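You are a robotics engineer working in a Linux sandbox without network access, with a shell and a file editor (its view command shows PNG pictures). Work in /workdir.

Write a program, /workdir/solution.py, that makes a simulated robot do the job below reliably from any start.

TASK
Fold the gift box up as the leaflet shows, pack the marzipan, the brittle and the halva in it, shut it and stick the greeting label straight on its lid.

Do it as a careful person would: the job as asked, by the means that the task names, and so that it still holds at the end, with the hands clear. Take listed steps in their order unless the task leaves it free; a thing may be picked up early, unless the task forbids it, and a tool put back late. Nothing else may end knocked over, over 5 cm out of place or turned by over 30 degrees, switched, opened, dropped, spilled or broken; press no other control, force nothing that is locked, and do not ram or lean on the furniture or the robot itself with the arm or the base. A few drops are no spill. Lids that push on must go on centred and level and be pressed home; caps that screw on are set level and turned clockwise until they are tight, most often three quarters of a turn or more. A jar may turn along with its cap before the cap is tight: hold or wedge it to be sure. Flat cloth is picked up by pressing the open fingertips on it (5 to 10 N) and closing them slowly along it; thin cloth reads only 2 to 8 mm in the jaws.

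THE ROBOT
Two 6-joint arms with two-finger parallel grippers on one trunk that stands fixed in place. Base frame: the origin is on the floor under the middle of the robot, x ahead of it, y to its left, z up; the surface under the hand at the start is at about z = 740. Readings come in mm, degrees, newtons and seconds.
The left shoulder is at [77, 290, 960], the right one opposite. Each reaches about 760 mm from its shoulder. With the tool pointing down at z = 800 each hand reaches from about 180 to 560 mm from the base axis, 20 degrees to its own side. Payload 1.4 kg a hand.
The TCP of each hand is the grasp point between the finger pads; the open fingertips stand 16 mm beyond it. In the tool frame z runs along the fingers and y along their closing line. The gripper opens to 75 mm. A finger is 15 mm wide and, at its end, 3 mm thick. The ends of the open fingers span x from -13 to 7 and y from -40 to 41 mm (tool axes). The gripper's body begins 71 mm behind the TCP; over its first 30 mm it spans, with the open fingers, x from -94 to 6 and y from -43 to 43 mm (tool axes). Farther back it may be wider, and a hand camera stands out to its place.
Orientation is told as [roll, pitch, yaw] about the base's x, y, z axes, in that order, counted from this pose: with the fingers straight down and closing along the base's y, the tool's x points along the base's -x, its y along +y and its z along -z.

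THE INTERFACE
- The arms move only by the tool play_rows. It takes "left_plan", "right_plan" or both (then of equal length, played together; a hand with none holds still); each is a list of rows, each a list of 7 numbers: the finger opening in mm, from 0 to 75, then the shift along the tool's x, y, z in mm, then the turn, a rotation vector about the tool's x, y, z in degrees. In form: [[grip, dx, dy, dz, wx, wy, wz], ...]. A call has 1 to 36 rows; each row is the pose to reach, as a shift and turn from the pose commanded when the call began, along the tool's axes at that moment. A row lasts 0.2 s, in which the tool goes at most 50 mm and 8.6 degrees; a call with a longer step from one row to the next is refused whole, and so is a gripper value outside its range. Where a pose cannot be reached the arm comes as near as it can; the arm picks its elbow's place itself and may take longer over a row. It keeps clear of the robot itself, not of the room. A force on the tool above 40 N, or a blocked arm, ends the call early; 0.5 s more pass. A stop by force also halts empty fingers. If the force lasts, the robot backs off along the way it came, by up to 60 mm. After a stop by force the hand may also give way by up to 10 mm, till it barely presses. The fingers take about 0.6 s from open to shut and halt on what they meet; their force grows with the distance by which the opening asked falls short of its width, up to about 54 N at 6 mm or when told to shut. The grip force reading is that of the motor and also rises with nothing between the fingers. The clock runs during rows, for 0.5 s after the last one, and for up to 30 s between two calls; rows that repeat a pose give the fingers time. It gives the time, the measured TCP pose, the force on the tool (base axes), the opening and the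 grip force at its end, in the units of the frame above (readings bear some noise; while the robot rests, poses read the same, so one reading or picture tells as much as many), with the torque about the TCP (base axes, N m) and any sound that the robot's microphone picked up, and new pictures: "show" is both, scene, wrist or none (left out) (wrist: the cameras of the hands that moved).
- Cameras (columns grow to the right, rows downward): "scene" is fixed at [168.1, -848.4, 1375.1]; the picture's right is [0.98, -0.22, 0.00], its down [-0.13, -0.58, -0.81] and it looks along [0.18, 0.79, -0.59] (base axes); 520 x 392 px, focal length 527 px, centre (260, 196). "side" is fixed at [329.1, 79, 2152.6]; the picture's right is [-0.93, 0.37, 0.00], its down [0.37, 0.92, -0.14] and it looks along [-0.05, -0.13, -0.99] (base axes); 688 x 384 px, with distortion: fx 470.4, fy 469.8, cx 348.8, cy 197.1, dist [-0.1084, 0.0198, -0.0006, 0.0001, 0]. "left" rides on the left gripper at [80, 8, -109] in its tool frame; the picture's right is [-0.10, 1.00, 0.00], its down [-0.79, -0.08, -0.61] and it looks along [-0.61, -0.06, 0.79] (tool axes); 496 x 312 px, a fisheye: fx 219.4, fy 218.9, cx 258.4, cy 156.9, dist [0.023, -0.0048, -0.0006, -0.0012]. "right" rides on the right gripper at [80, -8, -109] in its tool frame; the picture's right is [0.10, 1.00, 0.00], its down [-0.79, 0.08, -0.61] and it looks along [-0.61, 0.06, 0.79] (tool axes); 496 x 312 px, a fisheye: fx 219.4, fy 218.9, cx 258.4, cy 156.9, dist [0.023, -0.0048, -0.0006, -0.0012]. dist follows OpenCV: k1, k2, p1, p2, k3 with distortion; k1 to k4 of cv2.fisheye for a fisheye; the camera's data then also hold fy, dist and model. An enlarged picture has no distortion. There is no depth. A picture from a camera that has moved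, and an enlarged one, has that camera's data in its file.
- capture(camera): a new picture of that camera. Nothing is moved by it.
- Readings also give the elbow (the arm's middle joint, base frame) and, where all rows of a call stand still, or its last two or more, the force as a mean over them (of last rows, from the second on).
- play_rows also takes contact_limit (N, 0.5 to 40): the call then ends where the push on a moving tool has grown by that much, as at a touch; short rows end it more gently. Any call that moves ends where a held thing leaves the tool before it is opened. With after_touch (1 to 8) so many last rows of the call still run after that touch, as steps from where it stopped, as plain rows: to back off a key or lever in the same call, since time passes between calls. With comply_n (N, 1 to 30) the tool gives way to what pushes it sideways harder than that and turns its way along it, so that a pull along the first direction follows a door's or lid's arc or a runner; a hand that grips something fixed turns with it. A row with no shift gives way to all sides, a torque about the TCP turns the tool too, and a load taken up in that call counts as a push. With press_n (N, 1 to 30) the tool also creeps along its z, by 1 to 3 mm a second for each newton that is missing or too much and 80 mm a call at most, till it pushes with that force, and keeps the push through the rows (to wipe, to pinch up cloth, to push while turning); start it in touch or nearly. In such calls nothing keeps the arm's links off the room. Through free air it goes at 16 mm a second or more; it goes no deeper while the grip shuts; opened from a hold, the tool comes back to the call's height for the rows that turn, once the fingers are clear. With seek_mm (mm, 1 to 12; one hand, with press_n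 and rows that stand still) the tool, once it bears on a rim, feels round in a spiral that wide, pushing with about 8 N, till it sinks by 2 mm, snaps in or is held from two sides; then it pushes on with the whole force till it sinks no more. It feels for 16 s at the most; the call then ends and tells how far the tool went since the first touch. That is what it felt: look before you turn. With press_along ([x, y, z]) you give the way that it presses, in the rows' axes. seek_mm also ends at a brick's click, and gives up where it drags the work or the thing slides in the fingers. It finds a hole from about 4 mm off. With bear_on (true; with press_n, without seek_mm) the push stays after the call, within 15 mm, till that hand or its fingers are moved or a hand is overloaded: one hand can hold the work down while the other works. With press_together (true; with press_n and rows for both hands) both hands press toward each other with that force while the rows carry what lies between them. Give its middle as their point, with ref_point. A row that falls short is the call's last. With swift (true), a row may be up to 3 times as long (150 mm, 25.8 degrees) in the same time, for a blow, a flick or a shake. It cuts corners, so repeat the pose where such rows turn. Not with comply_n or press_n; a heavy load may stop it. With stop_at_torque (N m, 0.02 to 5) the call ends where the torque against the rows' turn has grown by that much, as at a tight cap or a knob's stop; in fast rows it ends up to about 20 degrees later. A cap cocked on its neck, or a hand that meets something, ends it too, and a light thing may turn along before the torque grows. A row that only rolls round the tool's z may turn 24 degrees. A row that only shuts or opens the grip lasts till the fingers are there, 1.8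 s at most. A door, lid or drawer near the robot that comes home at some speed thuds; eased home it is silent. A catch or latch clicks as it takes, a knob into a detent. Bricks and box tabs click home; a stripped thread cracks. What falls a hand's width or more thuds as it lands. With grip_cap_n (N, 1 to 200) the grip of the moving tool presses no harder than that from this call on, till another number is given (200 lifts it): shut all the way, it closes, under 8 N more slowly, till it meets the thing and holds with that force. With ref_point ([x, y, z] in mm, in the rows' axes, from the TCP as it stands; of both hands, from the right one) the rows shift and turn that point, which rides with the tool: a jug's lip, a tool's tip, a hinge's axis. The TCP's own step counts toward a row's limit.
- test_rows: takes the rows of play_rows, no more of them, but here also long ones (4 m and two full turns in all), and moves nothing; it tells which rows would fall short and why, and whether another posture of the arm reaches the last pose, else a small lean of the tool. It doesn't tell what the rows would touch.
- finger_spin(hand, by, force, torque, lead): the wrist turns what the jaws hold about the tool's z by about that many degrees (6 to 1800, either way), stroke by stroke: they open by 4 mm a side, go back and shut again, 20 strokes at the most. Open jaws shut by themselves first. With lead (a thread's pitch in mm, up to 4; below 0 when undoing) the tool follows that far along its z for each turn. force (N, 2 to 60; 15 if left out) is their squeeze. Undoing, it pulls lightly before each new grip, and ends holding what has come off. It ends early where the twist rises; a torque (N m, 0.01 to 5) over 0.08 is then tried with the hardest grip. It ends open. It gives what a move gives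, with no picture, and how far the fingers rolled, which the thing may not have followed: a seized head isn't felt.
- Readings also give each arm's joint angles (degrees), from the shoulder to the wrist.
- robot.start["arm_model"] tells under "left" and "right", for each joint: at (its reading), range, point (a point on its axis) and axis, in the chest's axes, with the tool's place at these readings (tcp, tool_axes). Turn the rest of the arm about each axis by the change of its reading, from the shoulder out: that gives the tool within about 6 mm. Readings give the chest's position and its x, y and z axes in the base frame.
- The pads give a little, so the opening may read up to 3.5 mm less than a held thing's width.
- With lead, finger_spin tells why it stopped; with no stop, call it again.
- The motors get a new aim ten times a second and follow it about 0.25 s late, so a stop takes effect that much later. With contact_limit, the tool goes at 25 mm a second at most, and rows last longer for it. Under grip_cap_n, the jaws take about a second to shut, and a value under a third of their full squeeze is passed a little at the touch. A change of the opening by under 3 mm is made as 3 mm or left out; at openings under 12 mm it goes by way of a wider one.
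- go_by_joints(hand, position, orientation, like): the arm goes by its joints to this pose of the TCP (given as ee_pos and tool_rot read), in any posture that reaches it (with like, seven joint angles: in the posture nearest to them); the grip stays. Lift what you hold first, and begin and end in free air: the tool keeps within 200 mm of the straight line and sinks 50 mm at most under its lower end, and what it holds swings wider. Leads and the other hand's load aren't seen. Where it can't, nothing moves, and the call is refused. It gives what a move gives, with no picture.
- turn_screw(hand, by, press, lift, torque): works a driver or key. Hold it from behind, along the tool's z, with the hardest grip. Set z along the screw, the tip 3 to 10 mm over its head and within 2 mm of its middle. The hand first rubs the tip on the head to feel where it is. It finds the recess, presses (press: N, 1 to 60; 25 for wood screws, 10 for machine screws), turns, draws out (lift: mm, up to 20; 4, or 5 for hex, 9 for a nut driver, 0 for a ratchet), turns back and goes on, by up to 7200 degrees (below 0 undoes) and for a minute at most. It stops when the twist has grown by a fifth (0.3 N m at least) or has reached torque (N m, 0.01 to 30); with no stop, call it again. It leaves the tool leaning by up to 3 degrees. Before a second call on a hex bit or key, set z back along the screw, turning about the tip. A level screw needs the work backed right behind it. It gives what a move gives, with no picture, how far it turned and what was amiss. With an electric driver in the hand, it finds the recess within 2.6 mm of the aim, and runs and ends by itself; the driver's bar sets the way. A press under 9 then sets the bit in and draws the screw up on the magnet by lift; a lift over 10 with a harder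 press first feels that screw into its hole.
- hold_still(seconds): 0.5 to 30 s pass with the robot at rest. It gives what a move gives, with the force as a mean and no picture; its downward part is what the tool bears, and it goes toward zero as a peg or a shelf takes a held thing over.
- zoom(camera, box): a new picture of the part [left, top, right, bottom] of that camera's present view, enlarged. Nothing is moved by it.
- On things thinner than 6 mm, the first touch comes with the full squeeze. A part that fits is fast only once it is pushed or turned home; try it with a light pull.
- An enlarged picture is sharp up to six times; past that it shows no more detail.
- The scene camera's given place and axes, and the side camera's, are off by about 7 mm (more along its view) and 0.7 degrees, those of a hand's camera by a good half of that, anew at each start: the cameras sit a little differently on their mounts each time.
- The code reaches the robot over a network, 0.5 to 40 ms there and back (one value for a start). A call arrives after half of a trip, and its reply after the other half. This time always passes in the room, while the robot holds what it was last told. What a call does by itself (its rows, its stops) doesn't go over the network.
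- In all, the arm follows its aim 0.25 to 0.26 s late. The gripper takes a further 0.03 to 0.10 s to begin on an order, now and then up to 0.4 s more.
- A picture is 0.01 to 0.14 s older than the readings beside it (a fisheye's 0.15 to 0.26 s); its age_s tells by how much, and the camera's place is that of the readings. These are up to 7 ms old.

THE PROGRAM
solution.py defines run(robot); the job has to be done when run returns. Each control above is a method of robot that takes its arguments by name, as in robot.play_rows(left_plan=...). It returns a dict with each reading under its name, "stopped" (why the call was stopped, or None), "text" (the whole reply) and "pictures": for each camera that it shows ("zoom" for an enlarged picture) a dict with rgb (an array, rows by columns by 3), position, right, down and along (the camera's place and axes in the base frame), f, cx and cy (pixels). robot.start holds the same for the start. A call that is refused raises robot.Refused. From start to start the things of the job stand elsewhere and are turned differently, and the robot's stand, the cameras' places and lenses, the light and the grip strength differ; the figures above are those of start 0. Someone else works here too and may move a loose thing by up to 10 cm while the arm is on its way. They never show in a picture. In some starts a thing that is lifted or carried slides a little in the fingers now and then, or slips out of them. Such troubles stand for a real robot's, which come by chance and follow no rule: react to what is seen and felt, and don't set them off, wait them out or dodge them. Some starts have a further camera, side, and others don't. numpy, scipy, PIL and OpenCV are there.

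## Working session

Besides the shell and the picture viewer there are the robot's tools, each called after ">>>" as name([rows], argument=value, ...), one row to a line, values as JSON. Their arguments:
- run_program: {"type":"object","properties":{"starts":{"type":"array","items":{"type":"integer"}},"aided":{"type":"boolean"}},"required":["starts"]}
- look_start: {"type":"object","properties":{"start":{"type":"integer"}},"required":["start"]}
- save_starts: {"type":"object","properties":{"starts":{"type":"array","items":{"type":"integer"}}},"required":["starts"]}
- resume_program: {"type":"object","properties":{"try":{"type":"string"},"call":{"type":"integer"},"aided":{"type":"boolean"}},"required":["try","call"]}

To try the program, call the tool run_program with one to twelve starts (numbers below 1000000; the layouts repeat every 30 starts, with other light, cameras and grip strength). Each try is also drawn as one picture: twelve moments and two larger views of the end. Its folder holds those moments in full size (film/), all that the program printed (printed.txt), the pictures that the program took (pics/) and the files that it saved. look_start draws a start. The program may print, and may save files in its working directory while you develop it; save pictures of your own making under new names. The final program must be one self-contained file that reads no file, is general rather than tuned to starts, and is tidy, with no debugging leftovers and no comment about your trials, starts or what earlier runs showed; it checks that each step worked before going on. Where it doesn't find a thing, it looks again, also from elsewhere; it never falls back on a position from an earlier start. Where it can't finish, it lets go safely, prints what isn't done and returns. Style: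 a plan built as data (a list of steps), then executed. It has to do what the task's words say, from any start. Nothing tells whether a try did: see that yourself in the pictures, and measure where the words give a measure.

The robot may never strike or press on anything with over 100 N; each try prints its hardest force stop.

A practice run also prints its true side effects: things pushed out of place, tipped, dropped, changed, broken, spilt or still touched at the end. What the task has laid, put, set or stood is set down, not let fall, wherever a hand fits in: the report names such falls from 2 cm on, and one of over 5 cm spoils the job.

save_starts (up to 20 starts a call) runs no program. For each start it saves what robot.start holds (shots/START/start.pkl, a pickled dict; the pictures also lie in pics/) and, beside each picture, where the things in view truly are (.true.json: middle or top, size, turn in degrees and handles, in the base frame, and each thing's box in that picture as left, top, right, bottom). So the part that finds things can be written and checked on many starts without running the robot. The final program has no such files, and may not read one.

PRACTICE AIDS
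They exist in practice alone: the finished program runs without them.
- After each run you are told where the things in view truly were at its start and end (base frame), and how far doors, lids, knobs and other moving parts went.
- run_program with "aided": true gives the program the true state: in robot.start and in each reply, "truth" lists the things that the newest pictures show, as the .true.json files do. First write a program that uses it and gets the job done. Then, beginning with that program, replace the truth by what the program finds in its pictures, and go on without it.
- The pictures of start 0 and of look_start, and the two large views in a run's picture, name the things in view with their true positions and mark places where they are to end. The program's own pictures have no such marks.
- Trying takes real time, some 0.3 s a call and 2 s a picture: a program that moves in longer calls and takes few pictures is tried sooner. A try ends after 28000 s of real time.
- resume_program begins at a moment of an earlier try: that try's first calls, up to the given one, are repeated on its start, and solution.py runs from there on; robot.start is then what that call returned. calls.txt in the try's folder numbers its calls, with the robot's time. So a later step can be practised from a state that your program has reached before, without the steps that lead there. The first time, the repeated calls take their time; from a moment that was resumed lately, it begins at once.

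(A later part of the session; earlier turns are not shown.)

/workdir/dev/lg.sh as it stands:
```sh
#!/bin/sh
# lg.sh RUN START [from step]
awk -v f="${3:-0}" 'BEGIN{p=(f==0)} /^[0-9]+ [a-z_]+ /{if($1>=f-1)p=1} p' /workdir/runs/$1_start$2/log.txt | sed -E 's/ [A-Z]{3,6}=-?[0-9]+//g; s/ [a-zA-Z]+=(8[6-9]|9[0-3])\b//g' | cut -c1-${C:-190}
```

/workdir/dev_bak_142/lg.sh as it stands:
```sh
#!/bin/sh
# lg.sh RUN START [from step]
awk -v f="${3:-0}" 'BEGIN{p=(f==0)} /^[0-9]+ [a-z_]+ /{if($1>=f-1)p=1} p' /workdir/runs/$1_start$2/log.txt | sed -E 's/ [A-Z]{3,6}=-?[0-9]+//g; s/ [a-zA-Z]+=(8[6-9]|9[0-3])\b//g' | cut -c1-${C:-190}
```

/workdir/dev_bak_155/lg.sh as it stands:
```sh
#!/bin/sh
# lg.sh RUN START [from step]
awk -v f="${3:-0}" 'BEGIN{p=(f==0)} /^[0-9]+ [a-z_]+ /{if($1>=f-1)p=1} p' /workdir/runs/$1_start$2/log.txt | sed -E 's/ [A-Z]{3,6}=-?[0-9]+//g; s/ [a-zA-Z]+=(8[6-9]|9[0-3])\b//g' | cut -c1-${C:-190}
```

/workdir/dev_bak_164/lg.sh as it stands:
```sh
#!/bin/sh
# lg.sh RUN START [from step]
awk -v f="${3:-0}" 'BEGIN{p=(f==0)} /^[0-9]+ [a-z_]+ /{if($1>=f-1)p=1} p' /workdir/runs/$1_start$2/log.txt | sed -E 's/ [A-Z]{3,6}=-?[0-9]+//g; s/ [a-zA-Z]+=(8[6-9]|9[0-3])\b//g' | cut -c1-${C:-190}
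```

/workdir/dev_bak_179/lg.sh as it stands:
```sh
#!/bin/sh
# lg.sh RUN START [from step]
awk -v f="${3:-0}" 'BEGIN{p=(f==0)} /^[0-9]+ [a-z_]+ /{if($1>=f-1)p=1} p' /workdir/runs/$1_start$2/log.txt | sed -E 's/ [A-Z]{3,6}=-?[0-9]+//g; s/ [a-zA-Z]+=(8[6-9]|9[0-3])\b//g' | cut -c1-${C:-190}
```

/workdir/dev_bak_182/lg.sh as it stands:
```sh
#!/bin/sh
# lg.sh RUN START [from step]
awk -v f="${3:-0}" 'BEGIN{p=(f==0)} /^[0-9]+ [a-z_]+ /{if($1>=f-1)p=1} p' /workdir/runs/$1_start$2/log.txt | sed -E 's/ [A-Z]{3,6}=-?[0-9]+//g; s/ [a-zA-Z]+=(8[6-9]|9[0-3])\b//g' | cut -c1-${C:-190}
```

>>> run_program(starts=[10,11,15,16,17,18], aided=true)

```text
start 10: the program ran to its end; ended at 1048 s after 448 calls; force stops 0; side effects: none; picture: runs/187_start10/film.png
truly, at the start (base frame, mm): gift box middle [279.0, -105.0, 741.0], turned -87.0 degrees; marzipan middle [251.0, 321.0, 757.0], turned -135.0 degrees; gift box inside top [283.0, -105.0, 743.0], turned -87.0 degrees; brittle middle [313.0, 267.0, 756.0], turned -131.0 degrees; halva middle [374.0, 212.0, 757.0], turned -127.0 degrees; greeting label middle [416.0, -462.0, 815.0], turned -74.0 degrees; gift box back wall middle [372.0, -100.0, 741.0], turned to -0.0 degrees (shut 90.0, open 0.0); sweets board middle [313.0, 267.0, 744.0], turned -131.0 degrees; gift box left inner wall middle [268.0, 94.0, 741.0], turned to 0.0 degrees (shut 90.0, open 0.0); gift box left back ear middle [364.0, 22.0, 741.0], turned to 0.0 degrees (shut 90.0, open 0.0); gift box left outer wall middle [272.0, 25.0, 741.0], turned to 0.0 degrees (shut 90.0, open 0.0); gift box front wall middle [187.0, -111.0, 741.0], turned to -0.0 degrees (shut 90.0, open 0.0); gift box right back ear middle [378.0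, -222.0, 741.0], turned to 0.0 degrees (shut 90.0, open 0.0); gift box right outer wall middle [287.0, -235.0, 741.0], turned to 0.0 degrees (shut 90.0, open 0.0); gift box lid middle [463.0, -94.0, 741.0], turned to 0.0 degrees (shut 90.0, open 0.0); gift box left wall top middle [270.0, 59.0, 741.0], turned to 0.0 degrees (shut 90.0, open 0.0)
truly, at the end (base frame, mm): gift box middle [370.0, -21.0, 741.0], turned -92.0 degrees; marzipan middle [379.0, 43.0, 752.0], turned 179.0 degrees; gift box inside top [374.0, -21.0, 743.0], turned -92.0 degrees; brittle middle [369.0, -70.0, 751.0], turned 179.0 degrees; halva middle [372.0, -10.0, 752.0], turned 177.0 degrees; greeting label middle [370.0, -25.0, 804.0], turned -92.0 degrees; gift box left wall top middle [373.0, 74.0, 805.0], turned to 86.1 degrees (shut 90.0, open 0.0); gift box right wall top middle [368.0, -116.0, 805.0], turned to 82.5 degrees (shut 90.0, open 0.0); gift box left lid wing middle [374.0, 66.0, 779.0], turned to 89.1 degrees (shut 90.0, open 0.0); gift box left front ear middle [339.0, 75.0, 772.0], turned to 89.5 degrees (shut 90.0, open 0.0); gift box left outer wall middle [373.0, 77.0, 773.0], turned to 89.6 degrees (shut 90.0, open 0.0); gift box left inner wall middle [373.0, 70.0, 774.0], turned to 93.3 degrees (shut 90.0, open 0.0); gift box right front ear middle [333.0, -115.0, 772.0], turned to 89.5 degrees (shut 90.0, open 0.0); gift box right outer wall middle [368.0, -120.0, 773.0], turned to 89.6 degrees (shut 90.0, open 0.0); gift box right lid wing middle [369.0, -105.0, 779.0], turned to 97.6 degrees (shut 90.0, open 0.0); gift box right inner wall middle [368.0, -112.0, 774.0], turned to 96.8 degrees (shut 90.0, open 0.0)
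truly, parts that move: gift box back wall turns from 90 (shut) to 0 (open) degrees: -0 at the start, -0 to 137.7 on the way, 90.7 at the end; gift box left inner wall turns from 90 (shut) to 0 (open) degrees: 0 at the start, -0.1 to 110 on the way, 93.3 at the end; gift box left back ear turns from 90 (shut) to 0 (open) degrees: 0 at the start, -2 to 149.3 on the way, 89.6 at the end; gift box left outer wall turns from 90 (shut) to 0 (open) degrees: 0 at the start, 0 to 90.4 on the way, 89.6 at the end; gift box front wall turns from 90 (shut) to 0 (open) degrees: -0 at the start, -0.1 to 148 on the way, 89.4 at the end; gift box right back ear turns from 90 (shut) to 0 (open) degrees: 0 at the start, -0.5 to 146.6 on the way, 89.6 at the end; gift box right outer wall turns from 90 (shut) to 0 (open) degrees: 0 at the start, -0.1 to 90.4 on the way, 89.6 at the end; gift box lid turns from 90 (shut) to 0 (open) degrees: 0 at the start, -22.9 to 91.5 on the way, 91.5 at the end
DONE 448 label 1,-4,62,-0,2 8,64,10,-179,0 1,-49,10,-179,0 2,11,10,179,0 []

start 11: the program ran to its end; ended at 962 s after 416 calls; force stops 0; side effects: none; picture: runs/187_start11/film.png
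truly, at the start (base frame, mm): gift box middle [276.0, -7.0, 741.0], turned -69.0 degrees; marzipan middle [462.0, 385.0, 757.0], turned 94.0 degrees; gift box inside top [279.0, -6.0, 743.0], turned -69.0 degrees; brittle middle [381.0, 374.0, 756.0], turned 98.0 degrees; halva middle [300.0, 362.0, 757.0], turned 102.0 degrees; greeting label middle [389.0, -301.0, 815.0], turned -114.0 degrees; label feeder middle [426.0, -318.0, 777.0], turned -114.0 degrees; gift box left back ear middle [318.0, 140.0, 741.0], turned to 0.0 degrees (shut 90.0, open 0.0); gift box left inner wall middle [205.0, 179.0, 741.0], turned to 0.0 degrees (shut 90.0, open 0.0); gift box left wall top middle [217.0, 147.0, 741.0], turned to 0.0 degrees (shut 90.0, open 0.0); sweets board middle [381.0, 374.0, 744.0], turned 98.0 degrees; gift box left lid wing middle [410.0, 162.0, 741.0], turned to 0.0 degrees (shut 90.0, open 0.0); gift box left outer wall middle [229.0, 114.0, 741.0], turned to 0.0 degrees (shut 90.0, open 0.0); gift box right inner wall middle [346.0, -193.0, 741.0], turned to 0.0 degrees (shut 90.0, open 0.0); gift box right wall top middle [334.0, -161.0, 741.0], turned to 0.0 degrees (shut 90.0, open 0.0); gift box left front ear middle [146.0, 75.0, 741.0], turned to -0.0 degrees (shut 90.0, open 0.0)
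truly, at the end (base frame, mm): gift box middle [373.0, -28.0, 741.0], turned -85.0 degrees; marzipan middle [370.0, 31.0, 752.0], turned -175.0 degrees; gift box inside top [377.0, -27.0, 743.0], turned -85.0 degrees; brittle middle [380.0, -79.0, 751.0], turned -175.0 degrees; halva middle [371.0, -20.0, 752.0], turned 4.0 degrees; greeting label middle [375.0, -33.0, 804.0], turned -86.0 degrees; gift box left wall top middle [365.0, 67.0, 805.0], turned to 81.0 degrees (shut 90.0, open 0.0); gift box right wall top middle [381.0, -123.0, 805.0], turned to 80.7 degrees (shut 90.0, open 0.0); gift box left front ear middle [330.0, 64.0, 772.0], turned to 89.5 degrees (shut 90.0, open 0.0); gift box left lid wing middle [366.0, 59.0, 779.0], turned to 89.9 degrees (shut 90.0, open 0.0); gift box left outer wall middle [364.0, 70.0, 773.0], turned to 89.6 degrees (shut 90.0, open 0.0); gift box right lid wing middle [381.0, -114.0, 779.0], turned to 92.1 degrees (shut 90.0, open 0.0); gift box right outer wall middle [382.0, -126.0, 773.0], turned to 89.6 degrees (shut 90.0, open 0.0); gift box right front ear middle [347.0, -126.0, 772.0], turned to 89.5 degrees (shut 90.0, open 0.0); gift box left inner wall middle [365.0, 63.0, 775.0], turned to 98.2 degrees (shut 90.0, open 0.0); gift box right inner wall middle [381.0, -119.0, 775.0], turned to 98.6 degrees (shut 90.0, open 0.0)
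truly, parts that move: gift box left back ear turns from 90 (shut) to 0 (open) degrees: 0 at the start, 0 to 142.5 on the way, 89.6 at the end; gift box left inner wall turns from 90 (shut) to 0 (open) degrees: 0 at the start, 0 to 108.2 on the way, 98.2 at the end; gift box left wall top turns from 90 (shut) to 0 (open) degrees: 0 at the start, 0 to 98.6 on the way, 81 at the end; gift box left lid wing turns from 90 (shut) to 0 (open) degrees: 0 at the start, 0 to 152.5 on the way, 89.9 at the end; gift box left outer wall turns from 90 (shut) to 0 (open) degrees: 0 at the start, 0 to 90.4 on the way, 89.6 at the end; gift box right inner wall turns from 90 (shut) to 0 (open) degrees: 0 at the start, -1.9 to 110.7 on the way, 98.6 at the end; gift box right wall top turns from 90 (shut) to 0 (open) degrees: 0 at the start, 0 to 87.6 on the way, 80.7 at the end; gift box left front ear turns from 90 (shut) to 0 (open) degrees: -0 at the start, -36 to 146.8 on the way, 89.5 at the end
DONE 416 label 3,-5,62,-1,2 4,59,10,180,0 4,-51,10,180,0 1,8,10,-1,0 []

start 15: the program ran to its end; ended at 1015 s after 436 calls; force stops 0; side effects: none; picture: runs/187_start15/film.png
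truly, at the start (base frame, mm): gift box middle [315.0, -141.0, 741.0], turned -86.0 degrees; marzipan middle [399.0, 208.0, 757.0], turned 31.0 degrees; gift box inside top [319.0, -141.0, 743.0], turned -86.0 degrees; brittle middle [352.0, 276.0, 756.0], turned 35.0 degrees; halva middle [305.0, 343.0, 757.0], turned 39.0 degrees; greeting label middle [422.0, -417.0, 815.0], turned -112.0 degrees; gift box left inner wall middle [301.0, 57.0, 741.0], turned to 0.0 degrees (shut 90.0, open 0.0); gift box left wall top middle [304.0, 23.0, 741.0], turned to 0.0 degrees (shut 90.0, open 0.0); gift box left outer wall middle [306.0, -12.0, 741.0], turned to 0.0 degrees (shut 90.0, open 0.0); gift box left back ear middle [398.0, -13.0, 741.0], turned to 0.0 degrees (shut 90.0, open 0.0); gift box left front ear middle [215.0, -25.0, 741.0], turned to -0.0 degrees (shut 90.0, open 0.0); sweets board middle [352.0, 276.0, 744.0], turned 35.0 degrees; gift box front wall middle [222.0, -148.0, 741.0], turned to 0.0 degrees (shut 90.0, open 0.0); gift box back wall middle [408.0, -135.0, 741.0], turned to -0.0 degrees (shut 90.0, open 0.0); gift box right outer wall middle [324.0, -271.0, 741.0], turned to 0.0 degrees (shut 90.0, open 0.0); gift box right front ear middle [232.0, -270.0, 741.0], turned to -0.0 degrees (shut 90.0, open 0.0)
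truly, at the end (base frame, mm): gift box middle [392.0, -17.0, 741.0], turned -82.0 degrees; marzipan middle [384.0, 42.0, 752.0], turned 6.0 degrees; gift box inside top [396.0, -17.0, 743.0], turned -82.0 degrees; brittle middle [400.0, -65.0, 751.0], turned 8.0 degrees; halva middle [388.0, -5.0, 752.0], turned 7.0 degrees; greeting label middle [392.0, -15.0, 804.0], turned -82.0 degrees; gift box right wall top middle [406.0, -112.0, 805.0], turned to 89.5 degrees (shut 90.0, open 0.0); gift box left wall top middle [379.0, 77.0, 805.0], turned to 85.6 degrees (shut 90.0, open 0.0); gift box right lid wing middle [405.0, -103.0, 779.0], turned to 91.6 degrees (shut 90.0, open 0.0); gift box right outer wall middle [406.0, -115.0, 773.0], turned to 89.6 degrees (shut 90.0, open 0.0); gift box left outer wall middle [379.0, 80.0, 773.0], turned to 89.6 degrees (shut 90.0, open 0.0); gift box left front ear middle [345.0, 72.0, 772.0], turned to 89.5 degrees (shut 90.0, open 0.0); gift box right front ear middle [372.0, -116.0, 772.0], turned to 89.5 degrees (shut 90.0, open 0.0); gift box left lid wing middle [381.0, 65.0, 779.0], turned to 98.6 degrees (shut 90.0, open 0.0); gift box right inner wall middle [405.0, -108.0, 774.0], turned to 89.8 degrees (shut 90.0, open 0.0); gift box left inner wall middle [380.0, 73.0, 774.0], turned to 93.7 degrees (shut 90.0, open 0.0)
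truly, parts that move: gift box left inner wall turns from 90 (shut) to 0 (open) degrees: 0 at the start, 0 to 104.5 on the way, 93.7 at the end; gift box left wall top turns from 90 (shut) to 0 (open) degrees: 0 at the start, 0 to 93.6 on the way, 85.6 at the end; gift box left outer wall turns from 90 (shut) to 0 (open) degrees: 0 at the start, 0 to 90.5 on the way, 89.6 at the end; gift box left back ear turns from 90 (shut) to 0 (open) degrees: 0 at the start, -4.8 to 147.8 on the way, 89.6 at the end; gift box left front ear turns from 90 (shut) to 0 (open) degrees: -0 at the start, -33.6 to 144.8 on the way, 89.5 at the end; gift box front wall turns from 90 (shut) to 0 (open) degrees: 0 at the start, -0.3 to 148.1 on the way, 89.3 at the end; gift box back wall turns from 90 (shut) to 0 (open) degrees: -0 at the start, -0 to 138.5 on the way, 91 at the end; gift box right outer wall turns from 90 (shut) to 0 (open) degrees: 0 at the start, 0 to 90.4 on the way, 89.6 at the end
DONE 436 label 1,2,62,-0,2 1,60,10,-2,0 2,-49,10,-0,0 -1,13,10,-1,0 ['26lift_side@239']

start 16: the program ran to its end; ended at 938 s after 407 calls; force stops 0; side effects: none; picture: runs/187_start16/film.png
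truly, at the start (base frame, mm): gift box middle [360.0, -109.0, 741.0], turned -98.0 degrees; marzipan middle [457.0, 222.0, 757.0], turned -10.0 degrees; gift box inside top [364.0, -110.0, 743.0], turned -98.0 degrees; brittle middle [465.0, 304.0, 756.0], turned -6.0 degrees; halva middle [473.0, 385.0, 757.0], turned -2.0 degrees; greeting label middle [468.0, -413.0, 815.0], turned -117.0 degrees; gift box right outer wall middle [342.0, -238.0, 741.0], turned to 0.0 degrees (shut 90.0, open 0.0); gift box right wall top middle [337.0, -273.0, 741.0], turned to 0.0 degrees (shut 90.0, open 0.0); gift box right back ear middle [434.0, -243.0, 741.0], turned to 0.0 degrees (shut 90.0, open 0.0); gift box back wall middle [452.0, -122.0, 741.0], turned to -0.0 degrees (shut 90.0, open 0.0); gift box right front ear middle [252.0, -218.0, 741.0], turned to -0.0 degrees (shut 90.0, open 0.0); gift box front wall middle [268.0, -97.0, 741.0], turned to 0.0 degrees (shut 90.0, open 0.0); gift box right inner wall middle [332.0, -307.0, 741.0], turned to 0.0 degrees (shut 90.0, open 0.0); gift box right lid wing middle [528.0, -244.0, 741.0], turned to 0.0 degrees (shut 90.0, open 0.0); gift box lid middle [542.0, -135.0, 741.0], turned to -0.0 degrees (shut 90.0, open 0.0); gift box left outer wall middle [377.0, 19.0, 741.0], turned to 0.0 degrees (shut 90.0, open 0.0)
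truly, at the end (base frame, mm): gift box middle [383.0, -31.0, 741.0], turned -84.0 degrees; marzipan middle [379.0, 28.0, 752.0], turned 7.0 degrees; gift box inside top [387.0, -31.0, 743.0], turned -84.0 degrees; brittle middle [389.0, -86.0, 751.0], turned 2.0 degrees; halva middle [382.0, -30.0, 752.0], turned -1.0 degrees; greeting label middle [384.0, -34.0, 804.0], turned -85.0 degrees; gift box left wall top middle [373.0, 64.0, 805.0], turned to 88.7 degrees (shut 90.0, open 0.0); gift box right wall top middle [393.0, -126.0, 805.0], turned to 84.2 degrees (shut 90.0, open 0.0); gift box left front ear middle [339.0, 60.0, 772.0], turned to 89.5 degrees (shut 90.0, open 0.0); gift box left outer wall middle [373.0, 67.0, 773.0], turned to 89.6 degrees (shut 90.0, open 0.0); gift box left lid wing middle [375.0, 52.0, 779.0], turned to 98.1 degrees (shut 90.0, open 0.0); gift box left inner wall middle [374.0, 60.0, 774.0], turned to 90.6 degrees (shut 90.0, open 0.0); gift box right outer wall middle [394.0, -129.0, 773.0], turned to 89.6 degrees (shut 90.0, open 0.0); gift box right front ear middle [359.0, -129.0, 772.0], turned to 89.5 degrees (shut 90.0, open 0.0); gift box right lid wing middle [393.0, -115.0, 779.0], turned to 96.6 degrees (shut 90.0, open 0.0); gift box right inner wall middle [393.0, -122.0, 774.0], turned to 95.1 degrees (shut 90.0, open 0.0)
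truly, parts that move: gift box right outer wall turns from 90 (shut) to 0 (open) degrees: 0 at the start, 0 to 90.4 on the way, 89.6 at the end; gift box right wall top turns from 90 (shut) to 0 (open) degrees: 0 at the start, 0 to 98.3 on the way, 84.2 at the end; gift box right back ear turns from 90 (shut) to 0 (open) degrees: 0 at the start, 0 to 147.7 on the way, 89.6 at the end; gift box back wall turns from 90 (shut) to 0 (open) degrees: -0 at the start, -0 to 139.9 on the way, 90.7 at the end; gift box right front ear turns from 90 (shut) to 0 (open) degrees: -0 at the start, -20.3 to 148.1 on the way, 89.5 at the end; gift box front wall turns from 90 (shut) to 0 (open) degrees: 0 at the start, 0 to 143.7 on the way, 89.4 at the end; gift box right inner wall turns from 90 (shut) to 0 (open) degrees: 0 at the start, -1.6 to 96.4 on the way, 95.1 at the end; gift box right lid wing turns from 90 (shut) to 0 (open) degrees: 0 at the start, -0.3 to 164.1 on the way, 96.6 at the end
DONE 407 label 1,-3,62,-1,2 3,59,10,1,0 1,-55,10,-4,0 -0,1,10,-7,0 []

start 17: the program ran to its end; ended at 996 s after 420 calls; force stops 0; side effects: none; picture: runs/187_start17/film.png
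truly, at the start (base frame, mm): gift box middle [317.0, 89.0, 741.0], turned -98.0 degrees; marzipan middle [505.0, 296.0, 757.0], turned 37.0 degrees; gift box inside top [321.0, 88.0, 743.0], turned -98.0 degrees; brittle middle [451.0, 358.0, 756.0], turned 41.0 degrees; halva middle [397.0, 420.0, 757.0], turned 45.0 degrees; greeting label middle [489.0, -292.0, 815.0], turned -121.0 degrees; gift box right outer wall middle [299.0, -40.0, 741.0], turned to 0.0 degrees (shut 90.0, open 0.0); gift box right wall top middle [294.0, -75.0, 741.0], turned to 0.0 degrees (shut 90.0, open 0.0); gift box left wall top middle [341.0, 252.0, 741.0], turned to 0.0 degrees (shut 90.0, open 0.0); gift box right front ear middle [209.0, -19.0, 741.0], turned to -0.0 degrees (shut 90.0, open 0.0); gift box left inner wall middle [346.0, 286.0, 741.0], turned to 0.0 degrees (shut 90.0, open 0.0); gift box left front ear middle [244.0, 223.0, 741.0], turned to -0.0 degrees (shut 90.0, open 0.0); gift box left outer wall middle [336.0, 217.0, 741.0], turned to 0.0 degrees (shut 90.0, open 0.0); gift box right inner wall middle [289.0, -109.0, 741.0], turned to 0.0 degrees (shut 90.0, open 0.0); gift box right back ear middle [391.0, -46.0, 741.0], turned to 0.0 degrees (shut 90.0, open 0.0); gift box front wall middle [226.0, 102.0, 741.0], turned to 0.0 degrees (shut 90.0, open 0.0)
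truly, at the end (base frame, mm): gift box middle [382.0, -16.0, 741.0], turned -94.0 degrees; marzipan middle [387.0, 45.0, 752.0], turned -6.0 degrees; brittle middle [379.0, -66.0, 751.0], turned -4.0 degrees; greeting label middle [381.0, -12.0, 804.0], turned -95.0 degrees; gift box left wall top middle [389.0, 79.0, 804.0], turned to 91.0 degrees (shut 90.0, open 0.0); gift box right wall top middle [375.0, -111.0, 805.0], turned to 86.8 degrees (shut 90.0, open 0.0); gift box left outer wall middle [389.0, 83.0, 773.0], turned to 89.6 degrees (shut 90.0, open 0.0); gift box left lid wing middle [389.0, 70.0, 779.0], turned to 92.7 degrees (shut 90.0, open 0.0); gift box left front ear middle [355.0, 82.0, 772.0], turned to 89.5 degrees (shut 90.0, open 0.0); gift box right outer wall middle [375.0, -114.0, 773.0], turned to 89.6 degrees (shut 90.0, open 0.0); gift box right lid wing middle [376.0, -101.0, 779.0], turned to 93.1 degrees (shut 90.0, open 0.0); gift box right front ear middle [341.0, -108.0, 772.0], turned to 89.5 degrees (shut 90.0, open 0.0); gift box left inner wall middle [389.0, 76.0, 773.0], turned to 88.4 degrees (shut 90.0, open 0.0); gift box right inner wall middle [375.0, -107.0, 774.0], turned to 92.5 degrees (shut 90.0, open 0.0); gift box left back ear middle [422.0, 77.0, 771.0], turned to 89.6 degrees (shut 90.0, open 0.0); gift box lid middle [383.0, -16.0, 802.0], turned to 91.2 degrees (shut 90.0, open 0.0)
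truly, parts that move: gift box right outer wall turns from 90 (shut) to 0 (open) degrees: 0 at the start, -0.2 to 90.4 on the way, 89.6 at the end; gift box right wall top turns from 90 (shut) to 0 (open) degrees: 0 at the start, 0 to 98.9 on the way, 86.8 at the end; gift box left wall top turns from 90 (shut) to 0 (open) degrees: 0 at the start, 0 to 99.1 on the way, 91 at the end; gift box right front ear turns from 90 (shut) to 0 (open) degrees: -0 at the start, -47.1 to 149.2 on the way, 89.5 at the end; gift box left inner wall turns from 90 (shut) to 0 (open) degrees: 0 at the start, 0 to 88.5 on the way, 88.4 at the end; gift box left front ear turns from 90 (shut) to 0 (open) degrees: -0 at the start, -47.5 to 141.6 on the way, 89.5 at the end; gift box left outer wall turns from 90 (shut) to 0 (open) degrees: 0 at the start, -0.1 to 90.4 on the way, 89.6 at the end; gift box right inner wall turns from 90 (shut) to 0 (open) degrees: 0 at the start, 0 to 96.4 on the way, 92.5 at the end
DONE 420 label -0,4,62,-1,2 2,61,10,-2,0 1,-50,10,0,0 -2,11,10,2,0 []

start 18: the program ran to its end; ended at 967 s after 402 calls; force stops 0; side effects: none; picture: runs/187_start18/film.png
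truly, at the start (base frame, mm): gift box middle [345.0, -86.0, 741.0], turned -72.0 degrees; marzipan middle [502.0, 339.0, 757.0], turned 96.0 degrees; gift box inside top [348.0, -84.0, 743.0], turned -72.0 degrees; brittle middle [421.0, 325.0, 756.0], turned 100.0 degrees; halva middle [340.0, 312.0, 757.0], turned 104.0 degrees; greeting label middle [434.0, -405.0, 815.0], turned -100.0 degrees; gift box left inner wall middle [282.0, 103.0, 741.0], turned to 0.0 degrees (shut 90.0, open 0.0); gift box left back ear middle [393.0, 59.0, 741.0], turned to 0.0 degrees (shut 90.0, open 0.0); gift box left wall top middle [293.0, 71.0, 741.0], turned to 0.0 degrees (shut 90.0, open 0.0); gift box front wall middle [256.0, -115.0, 741.0], turned to 0.0 degrees (shut 90.0, open 0.0); gift box left outer wall middle [304.0, 38.0, 741.0], turned to 0.0 degrees (shut 90.0, open 0.0); gift box left lid wing middle [486.0, 77.0, 741.0], turned to 0.0 degrees (shut 90.0, open 0.0); gift box left front ear middle [219.0, 2.0, 741.0], turned to -0.0 degrees (shut 90.0, open 0.0); sweets board middle [421.0, 325.0, 744.0], turned 100.0 degrees; gift box right front ear middle [296.0, -231.0, 741.0], turned to -0.0 degrees (shut 90.0, open 0.0); gift box back wall middle [433.0, -57.0, 741.0], turned to -0.0 degrees (shut 90.0, open 0.0)
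truly, at the end (base frame, mm): gift box middle [396.0, -15.0, 741.0], turned -79.0 degrees; marzipan middle [383.0, 46.0, 752.0], turned 9.0 degrees; brittle middle [409.0, -64.0, 751.0], turned -170.0 degrees; halva middle [391.0, -6.0, 752.0], turned 11.0 degrees; greeting label middle [391.0, -9.0, 804.0], turned -79.0 degrees; gift box right wall top middle [414.0, -108.0, 805.0], turned to 81.4 degrees (shut 90.0, open 0.0); gift box left wall top middle [377.0, 79.0, 805.0], turned to 86.9 degrees (shut 90.0, open 0.0); gift box right lid wing middle [413.0, -100.0, 779.0], turned to 89.1 degrees (shut 90.0, open 0.0); gift box right outer wall middle [415.0, -111.0, 773.0], turned to 89.6 degrees (shut 90.0, open 0.0); gift box right front ear middle [380.0, -115.0, 772.0], turned to 89.5 degrees (shut 90.0, open 0.0); gift box left lid wing middle [379.0, 70.0, 779.0], turned to 91.6 degrees (shut 90.0, open 0.0); gift box left outer wall middle [376.0, 82.0, 773.0], turned to 89.6 degrees (shut 90.0, open 0.0); gift box right inner wall middle [413.0, -104.0, 775.0], turned to 97.8 degrees (shut 90.0, open 0.0); gift box left front ear middle [343.0, 72.0, 772.0], turned to 89.5 degrees (shut 90.0, open 0.0); gift box left inner wall middle [378.0, 75.0, 774.0], turned to 92.4 degrees (shut 90.0, open 0.0); gift box left back ear middle [410.0, 85.0, 771.0], turned to 89.6 degrees (shut 90.0, open 0.0)
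truly, parts that move: gift box left inner wall turns from 90 (shut) to 0 (open) degrees: 0 at the start, 0 to 100.1 on the way, 92.4 at the end; gift box left back ear turns from 90 (shut) to 0 (open) degrees: 0 at the start, -5.5 to 144.7 on the way, 89.6 at the end; gift box left wall top turns from 90 (shut) to 0 (open) degrees: 0 at the start, 0 to 98.7 on the way, 86.9 at the end; gift box front wall turns from 90 (shut) to 0 (open) degrees: 0 at the start, 0 to 148.9 on the way, 89.3 at the end; gift box left outer wall turns from 90 (shut) to 0 (open) degrees: 0 at the start, -0.1 to 90.4 on the way, 89.6 at the end; gift box left lid wing turns from 90 (shut) to 0 (open) degrees: 0 at the start, 0 to 155.3 on the way, 91.6 at the end; gift box left front ear turns from 90 (shut) to 0 (open) degrees: -0 at the start, -36.7 to 138.8 on the way, 89.5 at the end; gift box right front ear turns from 90 (shut) to 0 (open) degrees: -0 at the start, -36.1 to 149.6 on the way, 89.5 at the end
DONE 402 label -2,7,62,0,2 1,62,10,-2,0 5,-51,10,179,0 -1,10,10,0,0 []
```

```bash
cd /workdir; grep -H "   wing \|   lid \|HITCH\|^[a-z].*: \|tight way" runs/187_start*/log.txt | sed 's/runs.187_//;s/.log.txt//' | cut -c1-140; C=150 dev/lg.sh 187 15 25 | grep -v "^   hold\|HEARD" | head -12
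```

```text
start10:   HITCH stopped in row 4 (right hand): the held thing left the tool; the commanded pose is now the 378,-173,761 F1,-0,2 F-2,-2,3
start10:   wing 147 44
start10:   wing 147 84
start10:   wing 160 97
start10:   wing 147 44
start10:   wing 147 89
start10:   lid -6,-2,2  lid=51.5 tuck=111.0
start10:   lid -4,-0,5  lid=74.9 tuck=115.6
start11:   HITCH stopped in row 5 (right hand): the held thing left the tool; the commanded pose is now the 438,-55,762 F-1,-0,2 F-1,-1,4
start11:   HITCH stopped in row 3 (left hand): the held thing left the tool; the commanded pose is now the  375,97,761 F-3,1,5 F-0,1,2
start11:   wing 147 92
start11:   wing 147 89
start11:   lid 2,-1,7  lid=41.6 tuck=121.4
start11:   HITCH stopped in row 8 (right hand): the held thing left the tool; the commanded pose is now the 338,-56,823 F-0,2,4 F-1,-1,2
start11:   lid -4,-2,0  lid=75.6 tuck=118.6
start15:   HITCH stopped in row 2 (right hand): the held thing left the tool; the commanded pose is now the 350,-218,760 F-0,1,1 F-3,0,5
start15:   HITCH stopped in row 6 (left hand): the held thing left the tool; the commanded pose is now the  335,11,823 F0,1,0 F-2,-0,3
start15:lift the left side flap: the side flap did not rise
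start15:   HITCH stopped in row 3 (left hand): the held thing left the tool; the commanded pose is now the  366,-58,765 F-2,-0,2 F0,-1,0
start15:   HITCH stopped in row 5 (left hand): the held thing left the tool; the commanded pose is now the  366,-58,765 F-1,1,3 F-1,-0,2
start15:   wing 147 91
start15:   wing 147 79
start15:   wing 160 98
start15:   lid -5,-2,4  lid=45.6 tuck=115.3
start15:   lid -6,-2,2  lid=76.1 tuck=115.1
start16:   HITCH stopped in row 3 (right hand): the held thing left the tool; the commanded pose is now the 363,-186,763 F-0,1,1 F-2,-0,3
start16:   HITCH stopped in row 3 (left hand): the held thing left the tool; the commanded pose is now the  415,-3,763 F-1,0,3 F-1,-1,3
start16:   wing 147 97
start16:   wing 147 97
start16:   lid -4,-0,6  lid=47.2 tuck=115.0
start16:   HITCH stopped in row 8 (right hand): the held thing left the tool; the commanded pose is now the 333,-63,824 F0,1,2 F-2,-2,-0
start16:   lid -4,-1,4  lid=75.7 tuck=114.4
start17:   HITCH stopped in row 3 (right hand): the held thing left the tool; the commanded pose is now the 368,-116,761 F0,1,0 F-3,0,5
start17:   HITCH stopped in row 6 (left hand): the held thing left the tool; the commanded pose is now the  381,89,763 F-1,1,2 F0,-1,1
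start17:   wing 147 43
start17:   wing 147 83
start17:   wing 160 94
start17:   wing 147 84
start17:   wing 160 91
start17:   lid 1,-0,6  lid=43.0 tuck=123.3
start17:   HITCH stopped in row 8 (right hand): the held thing left the tool; the commanded pose is now the 341,-42,822 F-0,1,2 F-1,-1,1
start17:   lid -3,0,2  lid=74.9 tuck=119.0
start18:   HITCH stopped in row 3 (right hand): the held thing left the tool; the commanded pose is now the 386,-130,762 F-0,-0,1 F-4,-1,4
start18:   HITCH stopped in row 4 (left hand): the held thing left the tool; the commanded pose is now the  386,63,762 F-2,1,3 F-1,-1,3
start18:   wing 147 85
start18:   wing 158 96
start18:   wing 147 91
start18:   lid -6,-6,3  lid=47.2 tuck=115.7
start18:   lid -4,-8,2  lid=74.8 tuck=119.9
24 slide_box left @ 225 367,-138,6,0 earFL=85
25 hold_side_wall right @ 229 365,-137,7,0
   HITCH stopped in row 6 (left hand): the held thing left the tool; the commanded pose is now the  335,11,823 F0,1,0 F-2,-0,3
lift the left side flap: the side flap did not rise
27 recover @ 248 365,-144,5,0 earFL=85 innerL=28 topL=7
28 slide_box left @ 248 365,-144,5,0 earFL=85 innerL=28 topL=7
29 hold_side_wall right @ 252 364,-143,6,0
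30 lift_side left @ 259 363,-144,6,0 innerL=19 topL=8
31 hold_side_wall right @ 259 363,-144,6,0 innerL=19 topL=8
   HITCH stopped in row 3 (left hand): the held thing left the tool; the commanded pose is now the  366,-58,765 F-2,-0,2 F0,-1,0
   press 17 6 -3,5,9 2,-5,4 17.6
   press 13 8 -0,-3,14 2,-6,4 13.7
```

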